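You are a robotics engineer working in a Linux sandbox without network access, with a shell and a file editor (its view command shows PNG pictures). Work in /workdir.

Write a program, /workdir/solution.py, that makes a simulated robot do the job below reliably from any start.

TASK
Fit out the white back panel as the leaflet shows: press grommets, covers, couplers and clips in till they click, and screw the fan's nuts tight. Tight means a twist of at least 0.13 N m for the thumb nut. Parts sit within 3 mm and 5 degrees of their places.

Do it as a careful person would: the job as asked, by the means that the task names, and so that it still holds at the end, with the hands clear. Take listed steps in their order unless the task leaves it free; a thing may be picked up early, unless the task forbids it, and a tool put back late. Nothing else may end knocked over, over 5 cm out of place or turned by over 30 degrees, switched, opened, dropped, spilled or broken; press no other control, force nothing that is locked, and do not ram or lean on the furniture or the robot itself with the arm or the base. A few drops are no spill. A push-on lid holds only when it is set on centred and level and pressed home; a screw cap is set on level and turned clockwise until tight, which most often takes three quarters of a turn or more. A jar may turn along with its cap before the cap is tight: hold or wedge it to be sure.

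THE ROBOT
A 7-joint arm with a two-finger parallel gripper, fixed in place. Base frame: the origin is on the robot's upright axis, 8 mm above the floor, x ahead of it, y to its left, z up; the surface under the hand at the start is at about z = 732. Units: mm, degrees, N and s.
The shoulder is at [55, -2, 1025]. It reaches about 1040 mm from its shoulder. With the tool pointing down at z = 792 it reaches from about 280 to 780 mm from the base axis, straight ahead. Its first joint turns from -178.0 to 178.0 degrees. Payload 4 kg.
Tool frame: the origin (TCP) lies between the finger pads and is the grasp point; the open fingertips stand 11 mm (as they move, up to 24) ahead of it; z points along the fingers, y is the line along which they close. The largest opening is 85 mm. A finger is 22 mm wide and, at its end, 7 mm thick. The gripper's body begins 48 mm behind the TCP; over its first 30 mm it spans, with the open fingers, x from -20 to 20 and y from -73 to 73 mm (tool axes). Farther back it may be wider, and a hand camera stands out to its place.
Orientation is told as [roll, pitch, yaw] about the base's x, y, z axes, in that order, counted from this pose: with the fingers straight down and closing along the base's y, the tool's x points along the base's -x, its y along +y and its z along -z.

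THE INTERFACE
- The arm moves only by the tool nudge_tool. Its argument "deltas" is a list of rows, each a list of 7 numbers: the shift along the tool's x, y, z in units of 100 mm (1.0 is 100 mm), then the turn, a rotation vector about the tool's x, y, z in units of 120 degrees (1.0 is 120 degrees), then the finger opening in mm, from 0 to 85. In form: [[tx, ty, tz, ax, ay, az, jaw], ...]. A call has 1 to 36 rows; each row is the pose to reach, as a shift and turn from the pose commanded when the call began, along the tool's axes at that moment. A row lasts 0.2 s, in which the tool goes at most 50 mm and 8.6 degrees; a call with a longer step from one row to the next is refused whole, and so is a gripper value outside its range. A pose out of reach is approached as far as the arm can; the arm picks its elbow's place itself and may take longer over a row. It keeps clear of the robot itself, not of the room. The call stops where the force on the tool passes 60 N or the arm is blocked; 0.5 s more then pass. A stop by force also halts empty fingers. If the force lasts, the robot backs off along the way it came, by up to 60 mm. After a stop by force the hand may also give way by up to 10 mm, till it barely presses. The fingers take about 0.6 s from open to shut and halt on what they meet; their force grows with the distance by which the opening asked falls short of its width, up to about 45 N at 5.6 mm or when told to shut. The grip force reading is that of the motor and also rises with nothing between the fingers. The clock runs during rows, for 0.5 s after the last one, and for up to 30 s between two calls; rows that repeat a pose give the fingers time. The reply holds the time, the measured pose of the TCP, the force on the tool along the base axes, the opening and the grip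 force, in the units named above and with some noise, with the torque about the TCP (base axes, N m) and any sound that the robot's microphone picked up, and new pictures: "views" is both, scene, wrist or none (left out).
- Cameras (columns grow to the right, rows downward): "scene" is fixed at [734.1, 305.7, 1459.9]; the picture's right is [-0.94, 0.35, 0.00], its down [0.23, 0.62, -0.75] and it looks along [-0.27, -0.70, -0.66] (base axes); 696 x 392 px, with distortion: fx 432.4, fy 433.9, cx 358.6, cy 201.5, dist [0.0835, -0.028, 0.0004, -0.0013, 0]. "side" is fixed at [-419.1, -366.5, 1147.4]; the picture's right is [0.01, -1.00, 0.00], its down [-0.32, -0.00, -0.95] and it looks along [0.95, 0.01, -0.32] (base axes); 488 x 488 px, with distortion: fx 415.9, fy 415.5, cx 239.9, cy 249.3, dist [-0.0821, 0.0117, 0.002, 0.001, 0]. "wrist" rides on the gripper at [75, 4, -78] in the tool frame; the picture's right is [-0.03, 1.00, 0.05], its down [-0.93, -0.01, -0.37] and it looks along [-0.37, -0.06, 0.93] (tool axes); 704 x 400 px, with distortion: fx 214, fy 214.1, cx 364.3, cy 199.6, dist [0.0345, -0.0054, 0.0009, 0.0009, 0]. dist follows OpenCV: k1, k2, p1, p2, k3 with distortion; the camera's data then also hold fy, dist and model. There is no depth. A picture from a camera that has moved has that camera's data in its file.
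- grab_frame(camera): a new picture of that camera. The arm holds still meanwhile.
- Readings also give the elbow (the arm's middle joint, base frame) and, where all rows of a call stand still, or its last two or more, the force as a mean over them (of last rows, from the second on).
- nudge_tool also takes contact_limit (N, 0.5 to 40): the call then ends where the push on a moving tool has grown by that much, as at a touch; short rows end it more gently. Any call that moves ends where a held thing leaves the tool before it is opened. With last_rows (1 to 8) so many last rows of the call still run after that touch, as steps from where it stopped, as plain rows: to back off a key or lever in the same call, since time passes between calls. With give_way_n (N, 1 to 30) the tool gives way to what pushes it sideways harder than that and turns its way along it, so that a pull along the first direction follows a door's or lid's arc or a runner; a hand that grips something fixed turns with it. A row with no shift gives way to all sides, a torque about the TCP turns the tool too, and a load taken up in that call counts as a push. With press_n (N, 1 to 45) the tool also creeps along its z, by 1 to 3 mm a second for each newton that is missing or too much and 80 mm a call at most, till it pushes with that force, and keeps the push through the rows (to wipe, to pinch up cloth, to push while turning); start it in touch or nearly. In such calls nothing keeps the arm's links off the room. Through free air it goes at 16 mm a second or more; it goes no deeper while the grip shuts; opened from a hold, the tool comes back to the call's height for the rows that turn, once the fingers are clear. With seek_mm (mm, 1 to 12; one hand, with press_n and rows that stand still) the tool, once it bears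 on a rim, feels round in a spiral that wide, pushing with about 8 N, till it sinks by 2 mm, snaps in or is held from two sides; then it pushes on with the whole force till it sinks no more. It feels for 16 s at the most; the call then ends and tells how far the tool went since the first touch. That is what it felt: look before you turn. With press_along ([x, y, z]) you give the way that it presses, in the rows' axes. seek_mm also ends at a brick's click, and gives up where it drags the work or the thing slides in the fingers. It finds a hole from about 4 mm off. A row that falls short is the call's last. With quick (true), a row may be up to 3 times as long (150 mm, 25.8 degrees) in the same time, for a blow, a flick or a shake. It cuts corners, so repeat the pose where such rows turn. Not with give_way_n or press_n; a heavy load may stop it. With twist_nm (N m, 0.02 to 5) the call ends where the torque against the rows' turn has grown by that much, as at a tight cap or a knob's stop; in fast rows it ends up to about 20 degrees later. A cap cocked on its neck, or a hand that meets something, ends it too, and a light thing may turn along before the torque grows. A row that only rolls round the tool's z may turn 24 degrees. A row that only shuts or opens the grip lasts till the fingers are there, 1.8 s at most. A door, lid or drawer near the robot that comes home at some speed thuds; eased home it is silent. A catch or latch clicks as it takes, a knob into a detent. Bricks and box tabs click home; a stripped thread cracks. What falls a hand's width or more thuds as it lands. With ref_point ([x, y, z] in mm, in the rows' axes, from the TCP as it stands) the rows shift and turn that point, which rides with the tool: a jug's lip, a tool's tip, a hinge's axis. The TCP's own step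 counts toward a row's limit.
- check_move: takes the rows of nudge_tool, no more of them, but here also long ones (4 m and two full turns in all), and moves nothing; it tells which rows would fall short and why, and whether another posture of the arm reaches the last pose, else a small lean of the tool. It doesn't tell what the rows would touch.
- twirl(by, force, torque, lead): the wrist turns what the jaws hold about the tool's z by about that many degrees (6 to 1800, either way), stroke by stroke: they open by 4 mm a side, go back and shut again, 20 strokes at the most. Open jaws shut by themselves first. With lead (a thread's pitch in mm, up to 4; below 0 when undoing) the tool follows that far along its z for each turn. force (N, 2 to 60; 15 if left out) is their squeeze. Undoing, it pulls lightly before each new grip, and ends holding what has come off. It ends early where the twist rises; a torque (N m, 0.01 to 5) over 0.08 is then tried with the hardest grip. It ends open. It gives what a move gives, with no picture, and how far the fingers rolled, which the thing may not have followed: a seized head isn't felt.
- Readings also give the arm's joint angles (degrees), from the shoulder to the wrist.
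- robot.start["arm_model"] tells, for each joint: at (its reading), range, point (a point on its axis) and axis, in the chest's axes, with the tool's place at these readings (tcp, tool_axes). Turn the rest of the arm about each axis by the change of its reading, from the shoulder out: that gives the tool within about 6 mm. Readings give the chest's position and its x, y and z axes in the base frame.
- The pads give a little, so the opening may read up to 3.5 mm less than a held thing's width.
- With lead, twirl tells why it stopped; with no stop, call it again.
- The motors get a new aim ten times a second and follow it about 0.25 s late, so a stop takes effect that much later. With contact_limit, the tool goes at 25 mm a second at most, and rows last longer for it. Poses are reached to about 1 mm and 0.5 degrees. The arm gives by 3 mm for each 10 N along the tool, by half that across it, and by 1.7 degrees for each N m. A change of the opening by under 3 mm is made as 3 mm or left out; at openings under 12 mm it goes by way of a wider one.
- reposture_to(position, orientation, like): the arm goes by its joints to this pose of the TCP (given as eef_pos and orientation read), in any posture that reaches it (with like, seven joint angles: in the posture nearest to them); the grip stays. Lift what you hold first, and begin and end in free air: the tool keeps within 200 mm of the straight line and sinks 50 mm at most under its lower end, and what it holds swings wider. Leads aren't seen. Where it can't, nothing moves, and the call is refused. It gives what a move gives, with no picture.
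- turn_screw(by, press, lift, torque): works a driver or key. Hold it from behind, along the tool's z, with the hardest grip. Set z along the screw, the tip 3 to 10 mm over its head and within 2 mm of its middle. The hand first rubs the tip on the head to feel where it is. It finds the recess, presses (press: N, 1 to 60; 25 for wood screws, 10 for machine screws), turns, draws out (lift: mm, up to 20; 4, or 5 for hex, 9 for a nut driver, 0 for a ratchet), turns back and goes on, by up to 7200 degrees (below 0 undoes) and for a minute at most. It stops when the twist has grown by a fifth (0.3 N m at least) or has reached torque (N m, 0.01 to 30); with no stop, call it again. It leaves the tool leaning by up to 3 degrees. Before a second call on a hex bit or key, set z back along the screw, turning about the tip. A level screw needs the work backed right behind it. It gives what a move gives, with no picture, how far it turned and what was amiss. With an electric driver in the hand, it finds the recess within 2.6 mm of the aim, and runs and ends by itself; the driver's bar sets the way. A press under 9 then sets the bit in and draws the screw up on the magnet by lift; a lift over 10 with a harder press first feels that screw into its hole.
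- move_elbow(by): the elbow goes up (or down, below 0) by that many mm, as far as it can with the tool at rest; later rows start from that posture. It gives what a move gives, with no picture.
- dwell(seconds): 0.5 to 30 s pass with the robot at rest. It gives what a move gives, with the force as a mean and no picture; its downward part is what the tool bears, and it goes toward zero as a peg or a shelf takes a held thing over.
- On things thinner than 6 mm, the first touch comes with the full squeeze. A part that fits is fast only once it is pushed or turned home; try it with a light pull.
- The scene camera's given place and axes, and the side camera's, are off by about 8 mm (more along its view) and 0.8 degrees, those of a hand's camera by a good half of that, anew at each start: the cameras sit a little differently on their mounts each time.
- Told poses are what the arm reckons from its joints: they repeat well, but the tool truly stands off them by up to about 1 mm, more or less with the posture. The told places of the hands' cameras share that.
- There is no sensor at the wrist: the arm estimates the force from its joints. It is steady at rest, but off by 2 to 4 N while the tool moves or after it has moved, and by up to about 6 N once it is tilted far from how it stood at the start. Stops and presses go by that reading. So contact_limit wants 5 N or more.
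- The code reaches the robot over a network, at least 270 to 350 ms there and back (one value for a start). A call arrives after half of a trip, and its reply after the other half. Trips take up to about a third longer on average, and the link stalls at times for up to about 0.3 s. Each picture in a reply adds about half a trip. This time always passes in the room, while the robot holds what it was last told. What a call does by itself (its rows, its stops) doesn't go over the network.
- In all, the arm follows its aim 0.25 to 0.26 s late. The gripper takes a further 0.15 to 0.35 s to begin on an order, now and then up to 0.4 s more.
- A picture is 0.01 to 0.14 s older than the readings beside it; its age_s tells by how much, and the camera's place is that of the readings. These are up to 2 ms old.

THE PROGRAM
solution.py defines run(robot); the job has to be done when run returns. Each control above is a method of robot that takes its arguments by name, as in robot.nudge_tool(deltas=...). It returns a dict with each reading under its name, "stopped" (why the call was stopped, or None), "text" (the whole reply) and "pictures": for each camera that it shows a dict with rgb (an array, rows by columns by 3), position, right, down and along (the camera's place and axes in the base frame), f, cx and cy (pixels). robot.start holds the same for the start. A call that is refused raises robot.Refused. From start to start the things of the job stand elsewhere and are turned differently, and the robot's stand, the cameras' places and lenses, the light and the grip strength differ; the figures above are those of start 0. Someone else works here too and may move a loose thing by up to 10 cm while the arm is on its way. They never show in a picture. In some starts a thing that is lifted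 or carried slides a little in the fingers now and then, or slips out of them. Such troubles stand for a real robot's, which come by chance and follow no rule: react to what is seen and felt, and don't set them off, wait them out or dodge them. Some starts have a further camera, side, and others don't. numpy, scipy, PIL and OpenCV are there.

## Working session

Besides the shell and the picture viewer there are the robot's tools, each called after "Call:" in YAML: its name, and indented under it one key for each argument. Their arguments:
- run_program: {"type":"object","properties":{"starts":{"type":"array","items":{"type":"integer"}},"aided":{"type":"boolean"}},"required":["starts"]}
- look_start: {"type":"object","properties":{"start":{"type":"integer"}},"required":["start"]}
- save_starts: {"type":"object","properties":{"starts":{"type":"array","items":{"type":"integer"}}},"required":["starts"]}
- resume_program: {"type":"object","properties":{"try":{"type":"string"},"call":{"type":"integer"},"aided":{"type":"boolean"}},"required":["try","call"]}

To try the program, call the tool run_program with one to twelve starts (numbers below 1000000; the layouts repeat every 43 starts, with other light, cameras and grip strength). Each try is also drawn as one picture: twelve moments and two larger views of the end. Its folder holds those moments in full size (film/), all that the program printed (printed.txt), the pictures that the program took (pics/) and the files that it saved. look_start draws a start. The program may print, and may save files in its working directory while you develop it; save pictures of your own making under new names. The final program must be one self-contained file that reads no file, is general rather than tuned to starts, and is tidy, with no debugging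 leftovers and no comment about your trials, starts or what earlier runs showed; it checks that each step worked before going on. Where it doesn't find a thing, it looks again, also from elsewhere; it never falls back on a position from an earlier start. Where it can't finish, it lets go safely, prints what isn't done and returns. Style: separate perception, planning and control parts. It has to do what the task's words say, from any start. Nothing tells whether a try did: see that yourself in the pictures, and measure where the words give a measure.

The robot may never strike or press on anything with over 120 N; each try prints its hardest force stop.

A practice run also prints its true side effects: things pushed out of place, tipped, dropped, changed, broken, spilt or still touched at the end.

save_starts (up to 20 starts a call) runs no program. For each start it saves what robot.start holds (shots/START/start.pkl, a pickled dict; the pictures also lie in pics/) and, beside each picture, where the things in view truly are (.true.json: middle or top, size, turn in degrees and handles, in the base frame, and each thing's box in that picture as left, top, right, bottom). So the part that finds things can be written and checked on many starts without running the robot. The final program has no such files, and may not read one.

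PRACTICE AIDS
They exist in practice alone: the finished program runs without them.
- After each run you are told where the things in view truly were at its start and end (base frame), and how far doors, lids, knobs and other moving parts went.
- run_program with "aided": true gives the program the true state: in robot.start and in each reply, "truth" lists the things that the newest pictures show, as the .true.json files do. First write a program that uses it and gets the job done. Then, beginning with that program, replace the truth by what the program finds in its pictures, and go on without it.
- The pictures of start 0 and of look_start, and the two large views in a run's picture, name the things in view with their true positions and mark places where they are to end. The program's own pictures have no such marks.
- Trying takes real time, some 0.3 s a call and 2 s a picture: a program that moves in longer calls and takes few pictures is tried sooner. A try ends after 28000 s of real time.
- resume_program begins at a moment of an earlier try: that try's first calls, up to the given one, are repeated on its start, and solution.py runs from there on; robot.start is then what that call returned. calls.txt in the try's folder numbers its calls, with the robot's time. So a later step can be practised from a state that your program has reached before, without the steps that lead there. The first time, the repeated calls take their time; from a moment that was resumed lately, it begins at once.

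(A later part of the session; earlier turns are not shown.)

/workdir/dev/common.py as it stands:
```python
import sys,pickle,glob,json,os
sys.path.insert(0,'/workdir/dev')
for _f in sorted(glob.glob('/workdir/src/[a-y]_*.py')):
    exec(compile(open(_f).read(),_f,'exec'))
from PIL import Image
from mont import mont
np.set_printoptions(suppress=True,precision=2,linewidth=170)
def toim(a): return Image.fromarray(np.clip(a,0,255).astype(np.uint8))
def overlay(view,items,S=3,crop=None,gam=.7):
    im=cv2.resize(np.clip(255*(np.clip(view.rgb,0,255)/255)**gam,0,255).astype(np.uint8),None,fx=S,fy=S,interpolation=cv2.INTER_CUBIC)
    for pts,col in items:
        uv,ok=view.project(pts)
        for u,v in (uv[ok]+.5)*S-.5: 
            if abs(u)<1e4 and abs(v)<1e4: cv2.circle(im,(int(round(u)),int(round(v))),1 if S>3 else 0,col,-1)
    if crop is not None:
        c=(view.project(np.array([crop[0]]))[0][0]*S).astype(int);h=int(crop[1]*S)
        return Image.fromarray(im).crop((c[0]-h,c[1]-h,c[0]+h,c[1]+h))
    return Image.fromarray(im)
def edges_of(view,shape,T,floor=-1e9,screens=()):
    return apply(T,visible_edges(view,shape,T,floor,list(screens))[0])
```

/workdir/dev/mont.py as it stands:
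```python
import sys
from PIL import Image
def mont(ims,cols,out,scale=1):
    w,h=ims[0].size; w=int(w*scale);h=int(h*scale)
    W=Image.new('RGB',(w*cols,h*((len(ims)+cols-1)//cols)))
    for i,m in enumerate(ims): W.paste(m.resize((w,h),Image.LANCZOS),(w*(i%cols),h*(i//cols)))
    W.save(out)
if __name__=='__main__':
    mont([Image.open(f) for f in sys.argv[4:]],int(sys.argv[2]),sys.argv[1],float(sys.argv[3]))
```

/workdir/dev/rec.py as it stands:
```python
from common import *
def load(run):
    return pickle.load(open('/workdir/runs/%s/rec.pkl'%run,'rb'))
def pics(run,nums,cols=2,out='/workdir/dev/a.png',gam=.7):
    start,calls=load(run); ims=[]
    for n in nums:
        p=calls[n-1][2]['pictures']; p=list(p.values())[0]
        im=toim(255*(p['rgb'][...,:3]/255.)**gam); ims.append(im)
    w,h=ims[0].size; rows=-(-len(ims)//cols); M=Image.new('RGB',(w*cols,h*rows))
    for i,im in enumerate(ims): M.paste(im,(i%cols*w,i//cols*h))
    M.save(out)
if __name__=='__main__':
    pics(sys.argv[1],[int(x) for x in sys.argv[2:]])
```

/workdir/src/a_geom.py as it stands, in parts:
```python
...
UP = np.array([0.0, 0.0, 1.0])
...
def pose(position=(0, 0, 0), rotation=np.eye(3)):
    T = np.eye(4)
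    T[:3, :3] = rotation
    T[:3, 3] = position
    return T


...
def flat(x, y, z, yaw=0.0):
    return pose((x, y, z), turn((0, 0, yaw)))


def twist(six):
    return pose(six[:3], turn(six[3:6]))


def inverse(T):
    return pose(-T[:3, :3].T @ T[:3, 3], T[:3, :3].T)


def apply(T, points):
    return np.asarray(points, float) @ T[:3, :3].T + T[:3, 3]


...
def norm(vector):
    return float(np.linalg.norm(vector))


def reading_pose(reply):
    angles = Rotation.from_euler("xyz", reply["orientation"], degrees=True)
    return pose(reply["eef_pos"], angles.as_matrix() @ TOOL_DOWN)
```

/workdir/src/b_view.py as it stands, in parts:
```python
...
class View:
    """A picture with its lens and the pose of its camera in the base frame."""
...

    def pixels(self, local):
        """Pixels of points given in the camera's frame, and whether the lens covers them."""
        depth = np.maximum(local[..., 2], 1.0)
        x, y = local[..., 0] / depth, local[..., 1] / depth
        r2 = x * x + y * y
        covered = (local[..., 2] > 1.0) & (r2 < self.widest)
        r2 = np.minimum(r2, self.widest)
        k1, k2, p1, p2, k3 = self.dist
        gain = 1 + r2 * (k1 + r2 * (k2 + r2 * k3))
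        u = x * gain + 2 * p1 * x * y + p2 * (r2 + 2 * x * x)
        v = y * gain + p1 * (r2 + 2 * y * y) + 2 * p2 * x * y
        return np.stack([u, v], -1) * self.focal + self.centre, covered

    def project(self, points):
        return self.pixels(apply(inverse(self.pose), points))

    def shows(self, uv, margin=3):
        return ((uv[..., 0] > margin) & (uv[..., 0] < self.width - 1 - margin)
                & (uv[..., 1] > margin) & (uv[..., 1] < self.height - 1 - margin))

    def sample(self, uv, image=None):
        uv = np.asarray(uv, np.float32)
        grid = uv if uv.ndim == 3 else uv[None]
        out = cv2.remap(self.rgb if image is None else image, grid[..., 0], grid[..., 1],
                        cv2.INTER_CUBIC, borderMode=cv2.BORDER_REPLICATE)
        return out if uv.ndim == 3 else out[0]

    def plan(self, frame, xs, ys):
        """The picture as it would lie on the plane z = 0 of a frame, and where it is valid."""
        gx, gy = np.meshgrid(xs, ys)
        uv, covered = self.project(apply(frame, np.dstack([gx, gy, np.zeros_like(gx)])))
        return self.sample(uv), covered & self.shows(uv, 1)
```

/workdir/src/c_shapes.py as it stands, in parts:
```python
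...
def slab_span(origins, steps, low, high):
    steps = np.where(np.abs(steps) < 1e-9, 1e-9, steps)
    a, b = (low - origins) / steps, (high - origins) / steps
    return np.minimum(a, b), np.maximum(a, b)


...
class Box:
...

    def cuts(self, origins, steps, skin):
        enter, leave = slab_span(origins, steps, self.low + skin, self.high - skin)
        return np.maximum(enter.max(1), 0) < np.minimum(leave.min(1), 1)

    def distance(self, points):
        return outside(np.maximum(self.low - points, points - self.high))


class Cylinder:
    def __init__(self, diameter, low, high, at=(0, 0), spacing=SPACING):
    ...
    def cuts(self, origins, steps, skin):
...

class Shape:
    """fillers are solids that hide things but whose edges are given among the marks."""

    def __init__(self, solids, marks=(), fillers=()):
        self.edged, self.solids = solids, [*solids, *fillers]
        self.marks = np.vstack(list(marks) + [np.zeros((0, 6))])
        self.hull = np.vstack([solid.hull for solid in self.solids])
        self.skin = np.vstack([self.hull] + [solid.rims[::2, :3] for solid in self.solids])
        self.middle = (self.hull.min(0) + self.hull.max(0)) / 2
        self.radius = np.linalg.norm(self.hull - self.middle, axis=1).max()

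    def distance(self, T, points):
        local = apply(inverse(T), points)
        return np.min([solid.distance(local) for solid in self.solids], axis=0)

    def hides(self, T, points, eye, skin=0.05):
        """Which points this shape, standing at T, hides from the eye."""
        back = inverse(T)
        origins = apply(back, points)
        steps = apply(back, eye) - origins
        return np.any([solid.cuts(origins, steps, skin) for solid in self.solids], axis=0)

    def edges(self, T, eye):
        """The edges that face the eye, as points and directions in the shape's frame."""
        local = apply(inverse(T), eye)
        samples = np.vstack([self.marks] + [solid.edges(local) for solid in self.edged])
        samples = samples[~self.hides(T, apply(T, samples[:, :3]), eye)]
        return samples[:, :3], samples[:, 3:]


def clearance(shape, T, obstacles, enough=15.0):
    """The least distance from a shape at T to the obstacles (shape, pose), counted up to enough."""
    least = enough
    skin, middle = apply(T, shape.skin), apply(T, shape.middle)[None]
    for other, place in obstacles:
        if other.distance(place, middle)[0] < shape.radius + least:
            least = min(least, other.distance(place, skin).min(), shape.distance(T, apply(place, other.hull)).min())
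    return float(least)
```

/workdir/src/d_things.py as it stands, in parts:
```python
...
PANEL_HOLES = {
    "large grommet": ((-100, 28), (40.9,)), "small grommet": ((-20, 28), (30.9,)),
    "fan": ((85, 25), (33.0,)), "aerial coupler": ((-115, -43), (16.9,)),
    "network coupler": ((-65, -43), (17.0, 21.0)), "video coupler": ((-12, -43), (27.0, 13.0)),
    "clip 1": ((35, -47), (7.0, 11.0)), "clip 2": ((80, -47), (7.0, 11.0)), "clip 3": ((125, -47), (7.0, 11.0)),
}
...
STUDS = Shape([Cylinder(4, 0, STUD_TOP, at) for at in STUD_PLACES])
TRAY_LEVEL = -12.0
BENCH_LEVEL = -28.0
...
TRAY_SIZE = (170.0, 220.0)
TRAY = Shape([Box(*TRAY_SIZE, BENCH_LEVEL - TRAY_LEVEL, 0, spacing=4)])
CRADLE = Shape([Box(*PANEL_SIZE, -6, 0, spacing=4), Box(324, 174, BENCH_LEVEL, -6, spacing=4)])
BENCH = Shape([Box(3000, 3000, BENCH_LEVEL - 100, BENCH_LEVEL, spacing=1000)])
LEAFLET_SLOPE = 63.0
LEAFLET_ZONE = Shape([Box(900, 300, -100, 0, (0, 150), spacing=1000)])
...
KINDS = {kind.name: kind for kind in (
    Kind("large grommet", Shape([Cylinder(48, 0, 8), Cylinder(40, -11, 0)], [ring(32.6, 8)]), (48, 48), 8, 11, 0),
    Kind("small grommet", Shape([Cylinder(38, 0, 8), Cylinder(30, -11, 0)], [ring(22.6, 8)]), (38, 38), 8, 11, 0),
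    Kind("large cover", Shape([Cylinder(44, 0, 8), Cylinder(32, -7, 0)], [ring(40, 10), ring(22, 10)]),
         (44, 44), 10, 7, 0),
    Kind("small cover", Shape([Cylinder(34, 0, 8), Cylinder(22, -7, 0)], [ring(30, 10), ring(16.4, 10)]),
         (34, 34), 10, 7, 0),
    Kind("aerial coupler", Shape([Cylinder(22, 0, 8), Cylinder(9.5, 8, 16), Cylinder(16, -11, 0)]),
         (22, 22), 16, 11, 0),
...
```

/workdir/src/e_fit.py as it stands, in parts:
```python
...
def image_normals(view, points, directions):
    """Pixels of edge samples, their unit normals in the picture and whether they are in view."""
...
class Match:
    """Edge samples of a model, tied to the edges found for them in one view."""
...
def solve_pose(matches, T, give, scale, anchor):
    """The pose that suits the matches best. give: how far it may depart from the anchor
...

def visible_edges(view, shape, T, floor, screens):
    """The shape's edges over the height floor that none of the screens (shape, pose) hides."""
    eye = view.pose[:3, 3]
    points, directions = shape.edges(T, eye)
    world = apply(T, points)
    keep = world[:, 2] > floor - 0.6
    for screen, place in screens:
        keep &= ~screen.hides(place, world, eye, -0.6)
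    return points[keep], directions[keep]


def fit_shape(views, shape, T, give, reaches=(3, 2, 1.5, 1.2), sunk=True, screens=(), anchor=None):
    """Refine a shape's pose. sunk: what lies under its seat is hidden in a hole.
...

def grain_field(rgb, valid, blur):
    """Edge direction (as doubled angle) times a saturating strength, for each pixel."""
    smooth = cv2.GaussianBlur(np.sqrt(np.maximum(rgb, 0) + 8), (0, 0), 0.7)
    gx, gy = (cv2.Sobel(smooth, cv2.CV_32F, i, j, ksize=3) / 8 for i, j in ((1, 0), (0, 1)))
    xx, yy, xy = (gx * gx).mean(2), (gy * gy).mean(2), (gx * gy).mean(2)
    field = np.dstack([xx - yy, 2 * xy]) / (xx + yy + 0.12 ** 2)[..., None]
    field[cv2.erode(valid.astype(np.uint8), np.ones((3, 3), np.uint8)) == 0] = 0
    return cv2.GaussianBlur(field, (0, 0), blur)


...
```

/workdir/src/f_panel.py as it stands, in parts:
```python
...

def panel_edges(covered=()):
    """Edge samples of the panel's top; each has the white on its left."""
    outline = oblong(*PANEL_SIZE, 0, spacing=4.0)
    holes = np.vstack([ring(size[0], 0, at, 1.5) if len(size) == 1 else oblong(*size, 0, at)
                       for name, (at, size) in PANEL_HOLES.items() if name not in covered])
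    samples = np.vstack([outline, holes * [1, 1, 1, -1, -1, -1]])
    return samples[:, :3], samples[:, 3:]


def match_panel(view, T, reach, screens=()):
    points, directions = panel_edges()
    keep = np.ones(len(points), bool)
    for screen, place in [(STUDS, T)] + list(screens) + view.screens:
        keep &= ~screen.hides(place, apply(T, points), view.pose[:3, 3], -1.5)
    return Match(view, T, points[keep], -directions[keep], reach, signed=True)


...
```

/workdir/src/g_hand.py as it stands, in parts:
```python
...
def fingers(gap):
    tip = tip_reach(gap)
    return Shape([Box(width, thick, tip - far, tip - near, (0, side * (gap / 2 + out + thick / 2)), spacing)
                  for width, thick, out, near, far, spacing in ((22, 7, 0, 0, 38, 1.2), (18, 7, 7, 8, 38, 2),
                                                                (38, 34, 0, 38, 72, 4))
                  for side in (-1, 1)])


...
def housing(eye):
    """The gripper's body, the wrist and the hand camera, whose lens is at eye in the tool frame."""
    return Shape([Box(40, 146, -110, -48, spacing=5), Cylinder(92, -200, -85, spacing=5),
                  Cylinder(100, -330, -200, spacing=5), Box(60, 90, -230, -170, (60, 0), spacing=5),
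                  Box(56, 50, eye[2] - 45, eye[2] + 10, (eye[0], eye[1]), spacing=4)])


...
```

View /workdir/runs/009_start30/film.png

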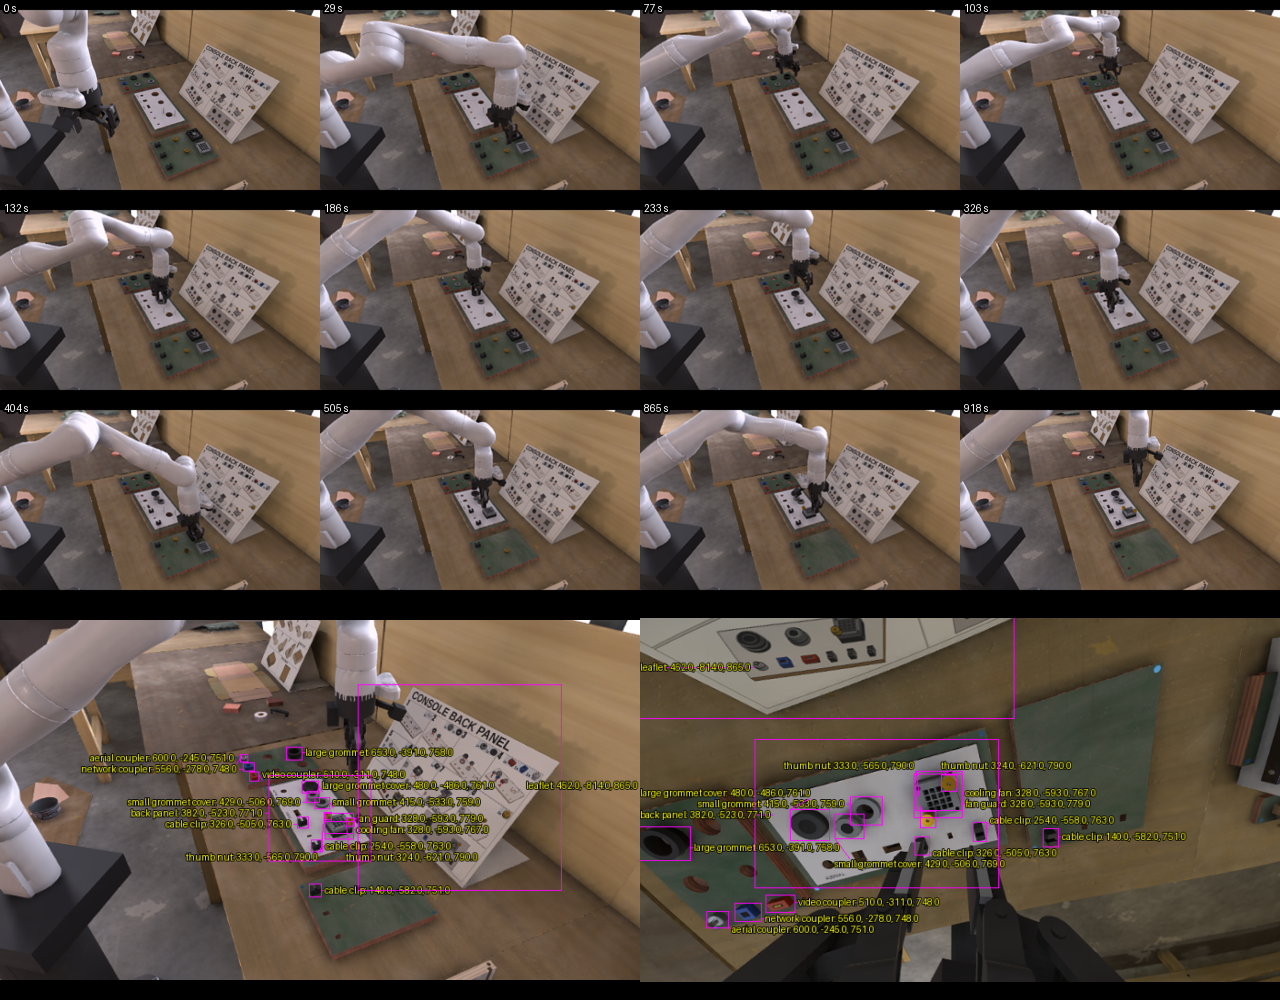

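```bash
cd /workdir && cat > dev/t12.py <<'E'
from common import *
ims=[]
cands=[]
for d in sorted(glob.glob('/workdir/shots/*')):
    st=pickle.load(open(d+'/start.pkl','rb')); T=reading_pose(st)
    eye=(inverse(T)@View(st['pictures']['wrist']).told)[:3,3]
    for c in ('scene','side'):
        if c in st['pictures']:
            v=View(st['pictures'][c]); p=apply(T,(30,0,-90)); uv,ok=v.project(p[None])
            if ok[0] and v.shows(uv,50)[0]:
                loc=apply(inverse(T),v.pose[:3,3])-(30,0,-90)
                cands.append((v.focal[0]/norm(loc),np.round(loc/norm(loc),2),d,c,eye))
cands.sort(key=lambda c:-c[0])
side=[c for c in cands if abs(c[1][1])>.8][:4]; front=[c for c in cands if abs(c[1][0])>.75][:4]
for sc,dr,d,c,eye in side+front:
    print(round(sc,2),dr,d,c,eye)
    st=pickle.load(open(d+'/start.pkl','rb')); T=reading_pose(st); v=View(st['pictures'][c])
    H=housing(tuple(np.round(eye)))
    im=overlay(v,[(apply(T,H.skin),(255,0,0)),(apply(T,fingers(85).skin[::3]),(0,255,0))],S=4,crop=(apply(T,(20,0,-110)),170*sc),gam=.5)
    ims.append(im.resize((450,450)))
mont(ims,4,'/workdir/dev/a.png')
E
python3 dev/t12.py
```

```text
0.98 [-0.42  0.89 -0.18] /workdir/shots/57 side [ 78.23  -5.29 -82.47]
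0.87 [ 0.13 -0.91 -0.4 ] /workdir/shots/59 scene [ 79.94   0.56 -79.36]
0.82 [-0.5   0.86 -0.12] /workdir/shots/40 side [ 78.2    1.14 -78.  ]
0.8 [ 0.53 -0.85 -0.05] /workdir/shots/46 side [ 83.8    2.07 -77.3 ]
0.88 [ 0.96 -0.29 -0.06] /workdir/shots/54 side [ 81.7   1.  -81.1]
0.87 [ 0.86  0.24 -0.44] /workdir/shots/135 scene [ 78.54  -1.6  -79.76]
0.85 [ 0.89 -0.39 -0.21] /workdir/shots/1 side [ 76.1  -0.4 -79.4]
0.83 [-0.77  0.62 -0.17] /workdir/shots/50 side [ 74.86  -2.53 -79.13]
```

View /workdir/dev/a.png

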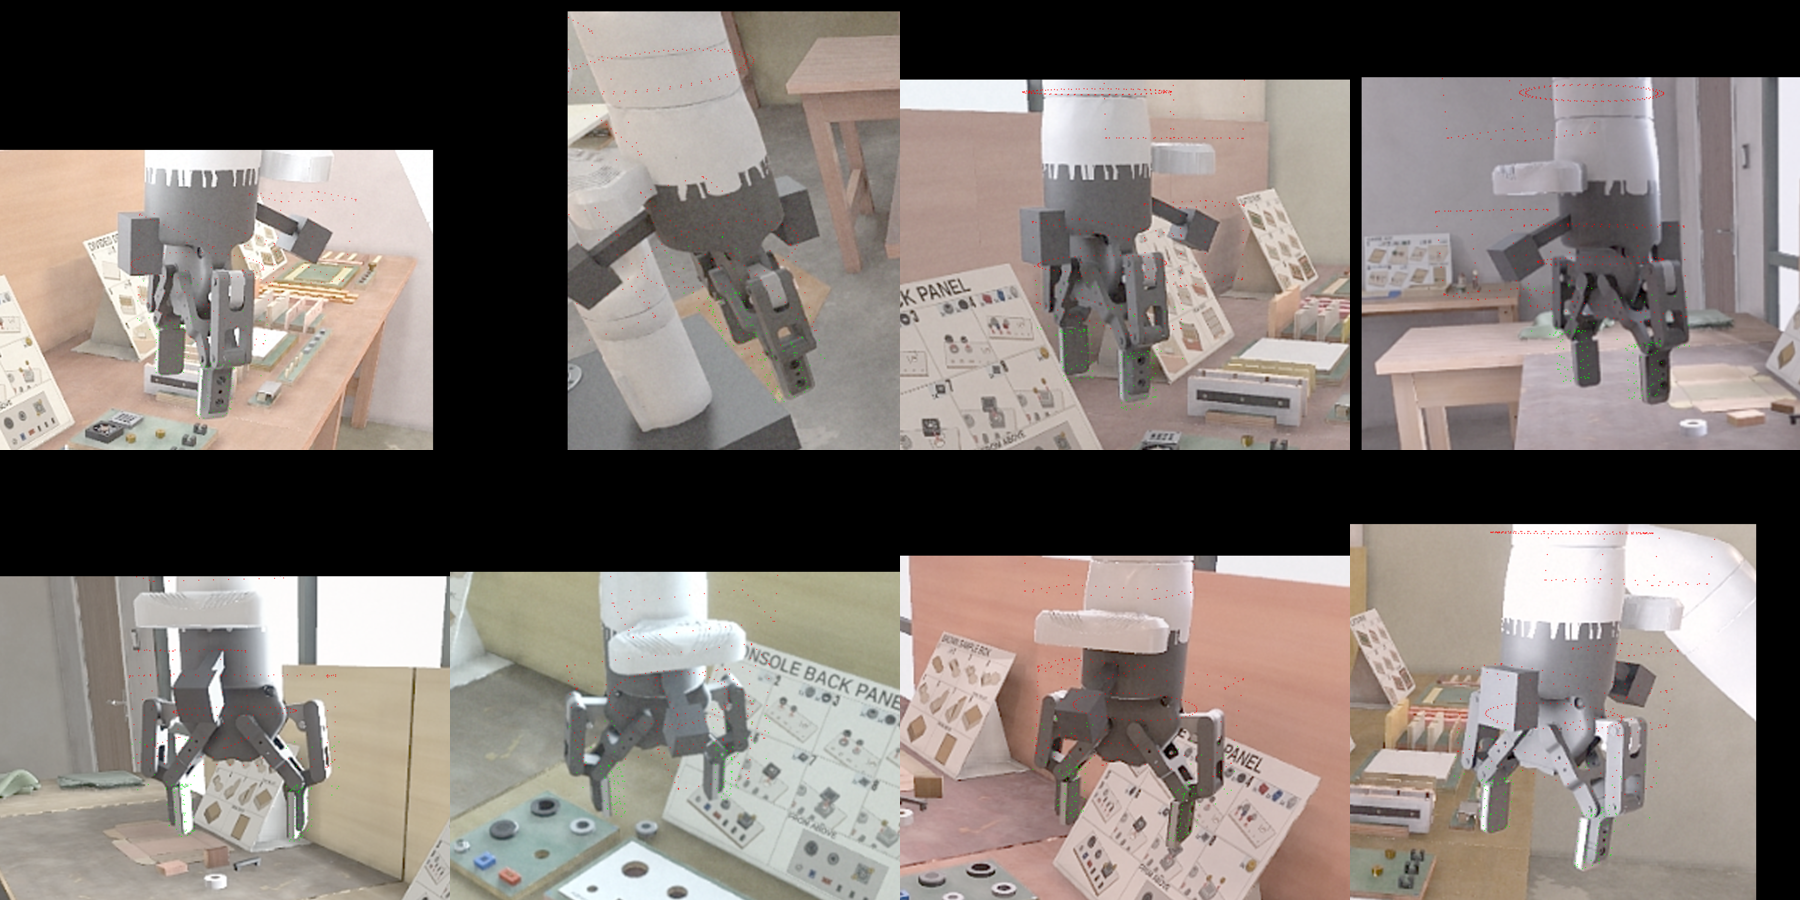

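```bash
cd /workdir && cat > dev/t12.py <<'E'
from common import *
from PIL import ImageDraw
cands=[]
for d in sorted(glob.glob('/workdir/shots/*')):
    st=pickle.load(open(d+'/start.pkl','rb')); T=reading_pose(st)
    eye=(inverse(T)@View(st['pictures']['wrist']).told)[:3,3]
    for c in ('scene','side'):
        if c in st['pictures']:
            v=View(st['pictures'][c]); p=apply(T,(0,0,-90)); uv,ok=v.project(p[None])
            if ok[0] and v.shows(uv,45)[0]:
                loc=apply(inverse(T),v.pose[:3,3])-(0,0,-90)
                cands.append((v.focal[0]/norm(loc),loc/norm(loc),d,c,eye))
cands=[c for c in cands if c[0]>.55]
side=sorted(cands,key=lambda c:-abs(c[1][1]))[:3]; front=sorted(cands,key=lambda c:c[1][0])[:1]
ims=[]
for i,(sc,dr,d,c,eye) in enumerate(side+front):
    print(round(sc,2),dr,d,c,eye)
    st=pickle.load(open(d+'/start.pkl','rb')); T=reading_pose(st); v=View(st['pictures'][c])
    F=T@(pose((0,0,0),np.array([[1,0,0],[0,0,-1],[0,1,0.]])) if i<3 else pose((-50,0,0),np.array([[0,0,1],[1,0,0],[0,1,0.]])))
    xs=np.arange(-100,125,.5); ys=np.arange(-240,40,.5)
    rgb,ok=v.plan(F,xs,ys); im=toim(255*(np.clip(rgb,0,255)/255)**.55); D=ImageDraw.Draw(im)
    for x in range(-100,125,20):
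        for y in range(-240,40,20):
            u,w=(x+100)*2,(y+240)*2; D.ellipse((u-1,w-1,u+1,w+1),fill=(255,0,0) if x and y else (0,0,255))
        D.text(((x+100)*2,0),str(x),fill=(255,0,0))
    for y in range(-220,40,20): D.text((0,(y+240)*2),str(y),fill=(255,0,0))
    ims.append(im)
mont(ims,4,'/workdir/dev/a.png')
E
python3 dev/t12.py
```

```text
0.69 [-0.08  1.   -0.01] /workdir/shots/20 side [ 81.26   1.8  -79.04]
0.71 [-0.11  0.97 -0.2 ] /workdir/shots/37 side [ 76.94   2.33 -76.27]
0.66 [-0.12  0.97 -0.2 ] /workdir/shots/71 side [ 82.7   4.  -77.1]
0.86 [-0.74  0.64 -0.18] /workdir/shots/50 side [ 74.86  -2.53 -79.13]
```

View /workdir/dev/a.png

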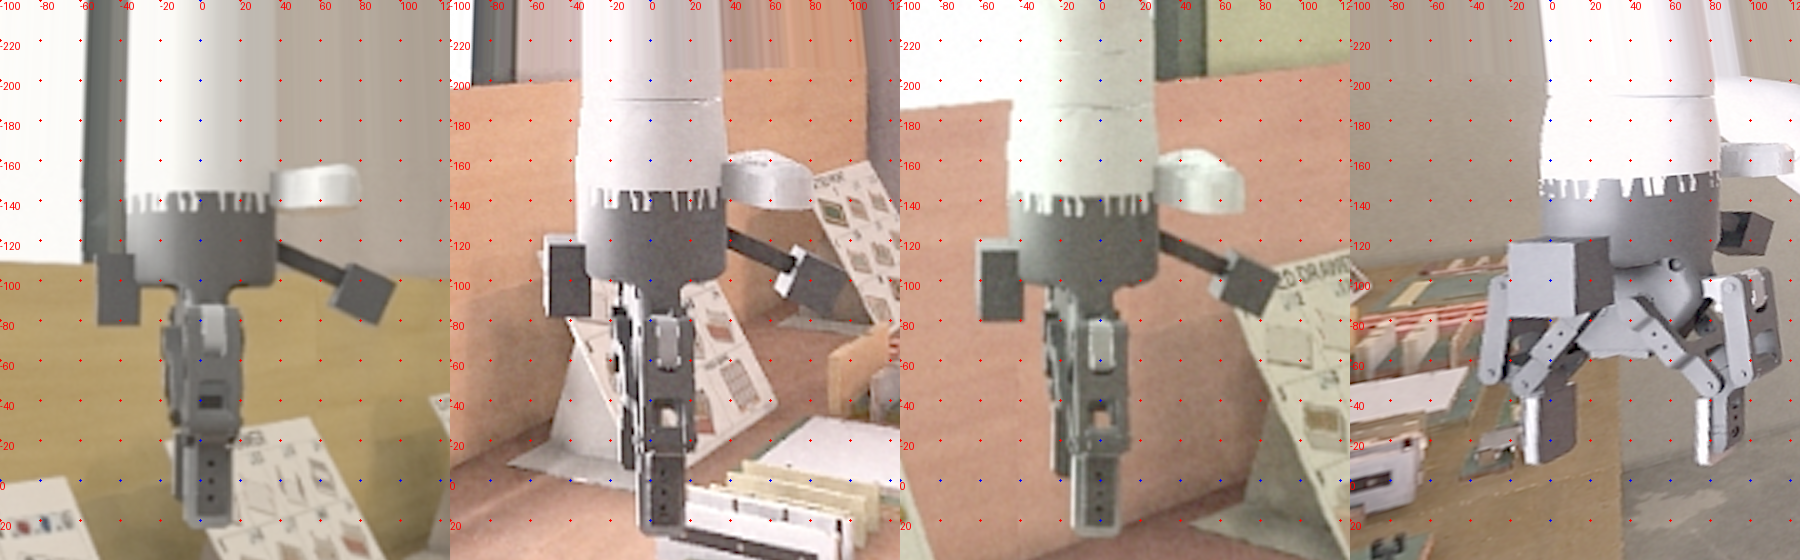

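```bash
cd /workdir
cat > dev/t13.py <<'E'
from rec import *
ims=[]
for s in (0,18,6,1,2,9):
    start,calls=load('009_start%d'%s); last=start; got=0
    for n,(name,k,r) in enumerate(calls,1):
        if name!='grab_frame': continue
        v=View(r['pictures']['wrist'])
        for t in r['truth']:
            if t['name']=='aerial coupler' and norm(t['centre']-v.pose[:3,3])<150 and got<3:
                c=np.array(t['centre']); uv=v.project(c[None])[0]
                if abs(uv[0,0]-352)<120:
                    sc=v.focal[0]/norm(c-v.pose[:3,3]); ims.append(overlay(v,[],S=6,crop=(c,24*sc)).resize((260,260))); got+=1
mont(ims,6,'/workdir/dev/a.png')
E
python3 dev/t13.py
```

```text
(no output)
```

View /workdir/dev/a.png

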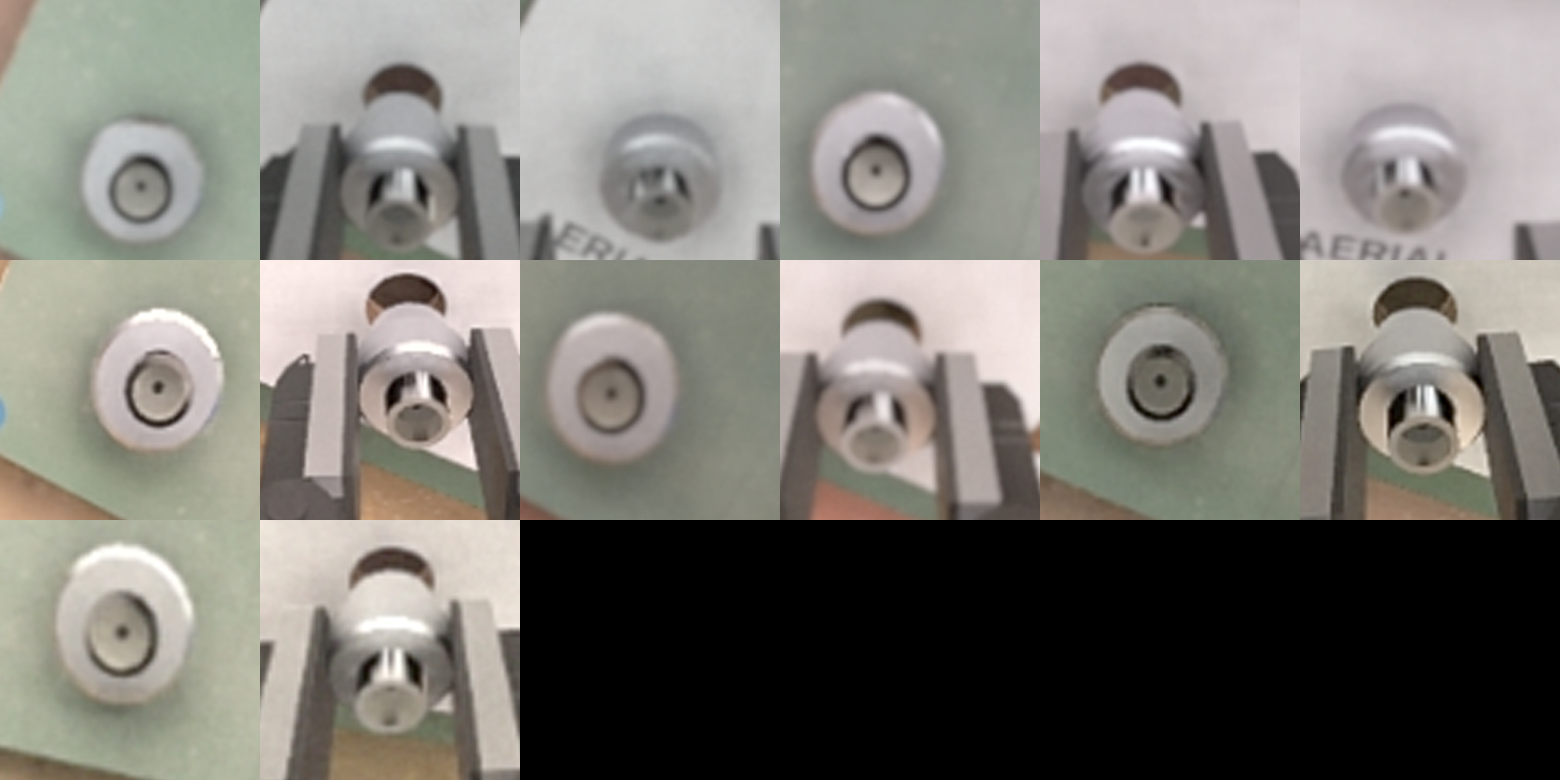

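```bash
cd /workdir && cat >> dev/rec.py <<'E'
E
cat > dev/t14.py <<'E'
from rec import *
import re
data={}
for s in (0,9,18,27,30,6,1,2):
    start,calls=load('009_start%d'%s); txt=open('/workdir/runs/009_start%d/printed.txt'%s).read()
    f=[float(x) for x in re.findall(r'-?\d+\.\d*',re.search(r'calib.*',txt).group(0))]
    seat=twist(np.array(f[:6])); panel=flat(*f[6:9],f[11])
    def view(n):
        v=View(calls[n-1][2]['pictures']['wrist']); v.pose=v.told@seat; r=calls[n-2][2]; v.screens=[(fingers(round(r['finger_gap'])),reading_pose(r))]; return v,reading_pose(r)
    for m in re.finditer(r'\[(\d+)\] pick ([a-z ]+?)(?: \d)? \[(.*?)\].*\n.*shut.*\n\[(\d+)\]   inhand',txt):
        n=int(m.group(1)); loc=[float(x) for x in m.group(3).split(',')]
        T=panel@flat(*loc[:4]); vs=[view(n-2)[0],view(n)[0]]
        k=n+1
        while not(calls[k-1][0]=='nudge_tool' and calls[k-1][1]['deltas'][-1][6]==0): k+=1
        v,tool=view(int(m.group(4))); Th=tool@inverse(reading_pose(calls[k-1][2]))@T
        data.setdefault(m.group(2),[]).append((vs,T,v,Th))
pickle.dump(data,open('/tmp/models.pkl','wb'))
print({k:len(v) for k,v in data.items()})
E
python3 dev/t14.py
cat > dev/t15.py <<'E'
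from rec import *
data=pickle.load(open('/tmp/models.pkl','rb'))
# radial profile of ring evidence in (r,z) for round kinds
ims=[]
for name in ('large grommet','small grommet','large cover','small cover','aerial coupler','nut'):
    K=KINDS[name]; rs=np.arange(0,27,.15); zs=np.arange(19,-13,-.15); acc=np.zeros((len(zs),len(rs))); cnt=acc*0+1e-3
    for vs,T,v,Th in data[name]:
        Th,sh=fit_shape([v],K.shape,Th,(1,1,1,1,1,0),sunk=False)
        for view,P,w in [(vs[0],T,1),(vs[1],T,1)]+([(v,Th,2)] if sh>.5 else []):
            g=np.sqrt(view.rgb+8); gx=cv2.Sobel(g,cv2.CV_32F,1,0)/8; gy=cv2.Sobel(g,cv2.CV_32F,0,1)/8
            for a in np.radians(np.arange(0,360,10)):
                R,Z=np.meshgrid(rs,zs); p=np.dstack([R*np.cos(a),R*np.sin(a),Z]).reshape(-1,3)
                uv,nr,ok=image_normals(view,apply(P,p),np.tile(P[:3,:3]@(-np.sin(a),np.cos(a),0),(len(p),1)))
                uv=uv.reshape(*R.shape,2); nr=nr.reshape(*R.shape,2)
                e=np.sqrt(((view.sample(uv,gx)*nr[...,:1]+view.sample(uv,gy)*nr[...,1:])**2).mean(2))
                vis=~K.shape.hides(P,apply(P,p),view.pose[:3,3],1.5)&ok
                if w==1: vis&=p[:,2]>-1
                vis=vis.reshape(R.shape); acc+=w*vis*e/(e+.25); cnt+=w*vis
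    m=acc/np.maximum(cnt,.15*cnt.max()); im=cv2.applyColorMap(np.clip(m*380,0,255).astype(np.uint8),cv2.COLORMAP_INFERNO)[...,::-1]; im=cv2.resize(im,None,fx=2.5,fy=2.5)
    S=2.5/.15
    for r in range(0,27,2):
        for z in range(-12,19,2): cv2.circle(im,(int(r*S),int((19-z)*S)),2 if z==0 or r%10==0 else 1,(0,255,255),-1)
    sm=np.vstack([K.shape.marks]+[s.rims for s in K.shape.edged])
    for r,z in {(round(float(np.hypot(*q[:2])),1),q[2]) for q in sm}: cv2.circle(im,(int(r*S),int((19-z)*S)),7,(0,255,0),2)
    ims.append(toim(im))
mont(ims,3,'/workdir/dev/a.png')
E
time python3 dev/t15.py
```

```text
{'large grommet': 7, 'small grommet': 8, 'large cover': 4, 'small cover': 6, 'aerial coupler': 7, 'network coupler': 2, 'clip': 20, 'fan': 8, 'guard': 8, 'nut': 16}
real	1m1.244s
user	1m1.009s
sys	0m0.376s
```

View /workdir/dev/a.png

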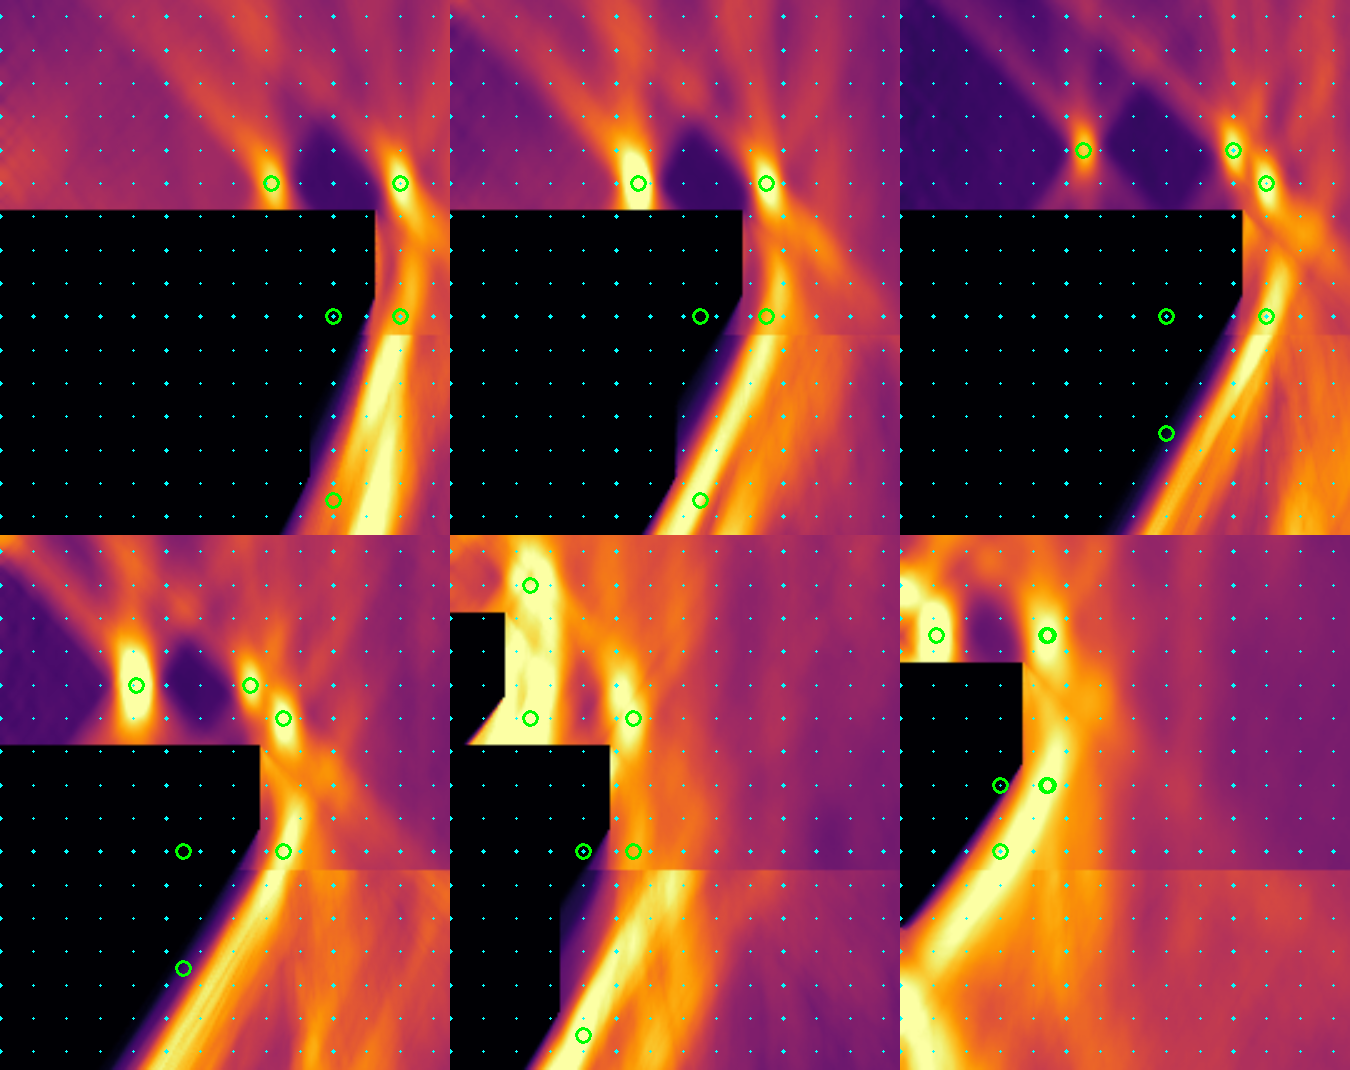

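```bash
cd /workdir && mkdir -p old && cp -r src old/src1
python3 - <<'E'
import re
p='src/c_shapes.py'; s=open(p).read()
s=s.replace('''    def cuts(self, origins, steps, skin):
        enter, leave = slab_span(origins, steps, self.low + skin, self.high - skin)
        return np.maximum(enter.max(1), 0) < np.minimum(leave.min(1), 1)
''','''    def span(self, origins, steps, halo):
        enter, leave = slab_span(origins, steps, self.low - halo, self.high + halo)
        return enter.max(1), leave.min(1)
''')
s=s.replace('''    def cuts(self, origins, steps, skin):
        enter, leave = slab_span(origins[:, 2], steps[:, 2], self.low + skin, self.high - skin)
        o, d = origins[:, :2] - self.at, steps[:, :2]
        a, b = (d * d).sum(1) + 1e-9, (o * d).sum(1)
        square = b * b - a * ((o * o).sum(1) - (self.radius - skin) ** 2)
        root = np.sqrt(np.maximum(square, 0))
        enter, leave = np.maximum(enter, (-b - root) / a), np.minimum(leave, (-b + root) / a)
        return (square > 0) & (np.maximum(enter, 0) < np.minimum(leave, 1))
''','''    def span(self, origins, steps, halo):
        enter, leave = slab_span(origins[:, 2], steps[:, 2], self.low - halo, self.high + halo)
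        o, d = origins[:, :2] - self.at, steps[:, :2]
        a, b = (d * d).sum(1) + 1e-9, (o * d).sum(1)
        root = np.sqrt(np.maximum(b * b - a * ((o * o).sum(1) - (self.radius + halo) ** 2), 0))
        return np.maximum(enter, (-b - root) / a), np.minimum(leave, (-b + root) / a)
''')
s=s[:s.index('class Shape:')]+'''class Shape:
    """fillers are solids that hide things but whose edges are given among the marks.
    halo: how far beyond its faces the shape is taken to hide other things."""

    def __init__(self, solids, marks=(), fillers=(), halo=0.6):
        self.edged, self.solids, self.halo = solids, [*solids, *fillers], halo
        self.marks = np.vstack(list(marks) + [np.zeros((0, 6))])
        self.hull = np.vstack([solid.hull for solid in self.solids])
        self.skin = np.vstack([self.hull] + [solid.rims[::2, :3] for solid in self.solids])
        self.middle = (self.hull.min(0) + self.hull.max(0)) / 2
        self.radius = np.linalg.norm(self.hull - self.middle, axis=1).max()

    def distance(self, T, points):
        local = apply(inverse(T), points)
        return np.min([solid.distance(local) for solid in self.solids], axis=0)

    def entry(self, T, starts, ends, halo):
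        """How far along each stretch it first meets this shape, standing at T; inf if not at all."""
        back = inverse(T)
        origins = apply(back, starts)
        steps = apply(back, ends) - origins
        spans = [solid.span(origins, steps, halo) for solid in self.solids]
        return np.min([np.where(np.maximum(a, 0) < np.minimum(b, 1), a, np.inf) for a, b in spans], axis=0)

    def edges(self, T, eye):
        """The edges that face the eye, as points and directions in the shape's frame."""
        local = apply(inverse(T), eye)
        samples = np.vstack([self.marks] + [solid.edges(local) for solid in self.edged])
        samples = samples[np.isinf(self.entry(T, apply(T, samples[:, :3]), eye, -0.05))]
        return samples[:, :3], samples[:, 3:]


def hidden(points, eye, screens, halo=0.0):
    """Which points the screens (shape, pose) hide from the eye."""
    mask = np.zeros(len(points), bool)
    if len(points):
        middle = points.mean(0)
        reach = np.linalg.norm(points - middle, axis=1).max() + 3
        for shape, T in screens:
            offset, ray = apply(T, shape.middle) - middle, eye - middle
            if norm(offset - np.clip(offset @ ray / (ray @ ray), 0, 1) * ray) < shape.radius + reach:
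                mask |= np.isfinite(shape.entry(T, points, eye, shape.halo + halo))
    return mask


def clearance(shape, T, obstacles, enough=15.0):
    """The least distance from a shape at T to the obstacles (shape, pose), counted up to enough."""
    least = enough
    skin, middle = apply(T, shape.skin), apply(T, shape.middle)[None]
    for other, place in obstacles:
        if least > -1 and other.distance(place, middle)[0] < shape.radius + least:
            least = min(least, other.distance(place, skin).min(), shape.distance(T, apply(place, other.hull)).min())
    return float(least)
'''
open(p,'w').write(s)

p='src/e_fit.py'; s=open(p).read()
a=s.index('def visible_edges'); b=s.index('def grain_field')
s=s[:a]+'''def visible_edges(view, shape, T, screens):
    """The shape's edges that none of the screens (shape, pose) hides."""
    points, directions = shape.edges(T, view.eye)
    keep = ~hidden(apply(T, points), view.eye, [*screens, *view.screens])
    return points[keep], directions[keep]


def fit_shape(views, shape, T, give, screens, reaches=(3, 2, 1.5, 1.2)):
    """Refine a shape's pose. Returns it and the share of its outline that the pictures bear out."""
    anchor = T
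    for reach in (*reaches, None):
        matches = [Match(view, T, *visible_edges(view, shape, T, screens), reach or 1.5) for view in views]
        if sum(len(match.points) for match in matches) < 20:
            return T, 0.0
        if reach:
            T = solve_pose(matches, T, give, reach / 3, anchor)
    agree = np.concatenate([(np.abs(match.offset) < 0.8) * np.clip(match.contrast / 4 - 0.75, 0, 1)
                            for match in matches])
    return T, float(agree.mean())


'''+s[b:]
open(p,'w').write(s)

p='src/f_panel.py'; s=open(p).read()
s=s.replace('''    keep = np.ones(len(points), bool)
    for screen, place in [(STUDS, T)] + list(screens) + view.screens:
        keep &= ~screen.hides(place, apply(T, points), view.pose[:3, 3], -1.5)
''','''    keep = ~hidden(apply(T, points), view.eye, [(STUDS, T), *screens, *view.screens], 1.0)
''').replace('def panel_edges(covered=()):','def panel_edges():').replace('for name, (at, size) in PANEL_HOLES.items() if name not in covered]','for at, size in PANEL_HOLES.values()]').replace('view.pose[:3, 3]','view.eye')
open(p,'w').write(s)

p='src/b_view.py'; s=open(p).read()
s=s.replace('''    def pixels(self, local):''','''    @property
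    def eye(self):
        return self.pose[:3, 3]

    def pixels(self, local):''')
open(p,'w').write(s)

p='src/d_things.py'; s=open(p).read()
s=s.replace("BENCH_LEVEL - TRAY_LEVEL, 0, spacing=4)])","BENCH_LEVEL - TRAY_LEVEL, 0, spacing=4)], halo=-1)")
s=s.replace("Box(324, 174, BENCH_LEVEL, -6, spacing=4)])","Box(324, 174, BENCH_LEVEL, -6, spacing=4)], halo=-1)")
s=s.replace("BENCH_LEVEL, spacing=1000)])\nLEAF","BENCH_LEVEL, spacing=1000)], halo=-1)\nLEAF")
s=s.replace("Shape([Cylinder(22, 0, 8), Cylinder(9.5, 8, 16), Cylinder(16, -11, 0)])","Shape([Cylinder(21.6, 0, 8.5), Cylinder(10, 8.5, 16), Cylinder(16, -11, 0)])")
open(p,'w').write(s)
E
cat > dev/t16.py <<'E'
from rec import *
import re
# board geometry from recorded views: plan mosaics at each level
rows=[]
for s in (0,27):
    start,calls=load('009_start%d'%s); txt=open('/workdir/runs/009_start%d/printed.txt'%s).read()
    f=[float(x) for x in re.findall(r'-?\d+\.\d*',re.search(r'calib.*',txt).group(0))]
    seat=twist(np.array(f[:6])); panel=flat(*f[6:9],f[11]); vs=[]
    for n,(name,k,r) in enumerate(calls,1):
        if name=='grab_frame':
            v=View(r['pictures']['wrist']); v.pose=v.told@seat; vs.append(v)
    def scan(mid,d,nrm,half):
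        # evidence for a straight edge over (offset along nrm, z)
        os_=np.arange(-9,9,.25); zs=np.arange(3,-34,-.5); acc=np.zeros((len(zs),len(os_))); cnt=1e-3
        for v in vs[:40]:
            O,Z,L=np.meshgrid(os_,zs,np.linspace(-half,half,12)); p=np.array(mid)+O[...,None]*nrm+L[...,None]*d+Z[...,None]*UP
            uv,nr,ok=image_normals(v,apply(panel,p.reshape(-1,3)),np.tile(panel[:3,:3]@d,(O.size,1)))
            if ok.mean()<.9 or norm(v.eye-apply(panel,mid))>260: continue
            g=np.sqrt(v.rgb+8); gx=cv2.Sobel(g,cv2.CV_32F,1,0)/8; gy=cv2.Sobel(g,cv2.CV_32F,0,1)/8
            uv=uv.reshape(len(zs),-1,2); nr=nr.reshape(len(zs),-1,2)
            e=np.sqrt(((v.sample(uv,gx)*nr[...,:1]+v.sample(uv,gy)*nr[...,1:])**2).mean(2)); e=e/(e+.15)
            acc+=e.reshape(O.shape).mean(2); cnt+=1
        m=acc/cnt; im=cv2.applyColorMap(np.clip(m*330,0,255).astype(np.uint8),cv2.COLORMAP_INFERNO)[...,::-1]; im=cv2.resize(im,(198,407))
        for o in range(-8,9,2):
            for z in range(-32,3,2): cv2.circle(im,(int((o+9)*11+1),int((3-z)*11+2)),2 if o==0 or z%10==0 else 1,(0,255,255),-1)
        return toim(im)
    X,Y=np.eye(3)[:2]
    rows+=[scan((-162,0,0),Y,-X,60),scan((162,0,0),Y,X,60),scan((0,87,0),X,Y,80),scan((0,-87,0),X,-Y,80),scan((-200,0,0),Y,X,60),scan((200,0,0),Y,-X,60),scan((-285,100,0),X,Y,60),scan((-285,-120,0),X,-Y,60),scan((-370,0,0),Y,-X,60)]
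mont(rows,9,'/workdir/dev/a.png')
E
time python3 dev/t16.py
```

```text
real	0m8.445s
user	0m14.885s
sys	0m0.583s
```

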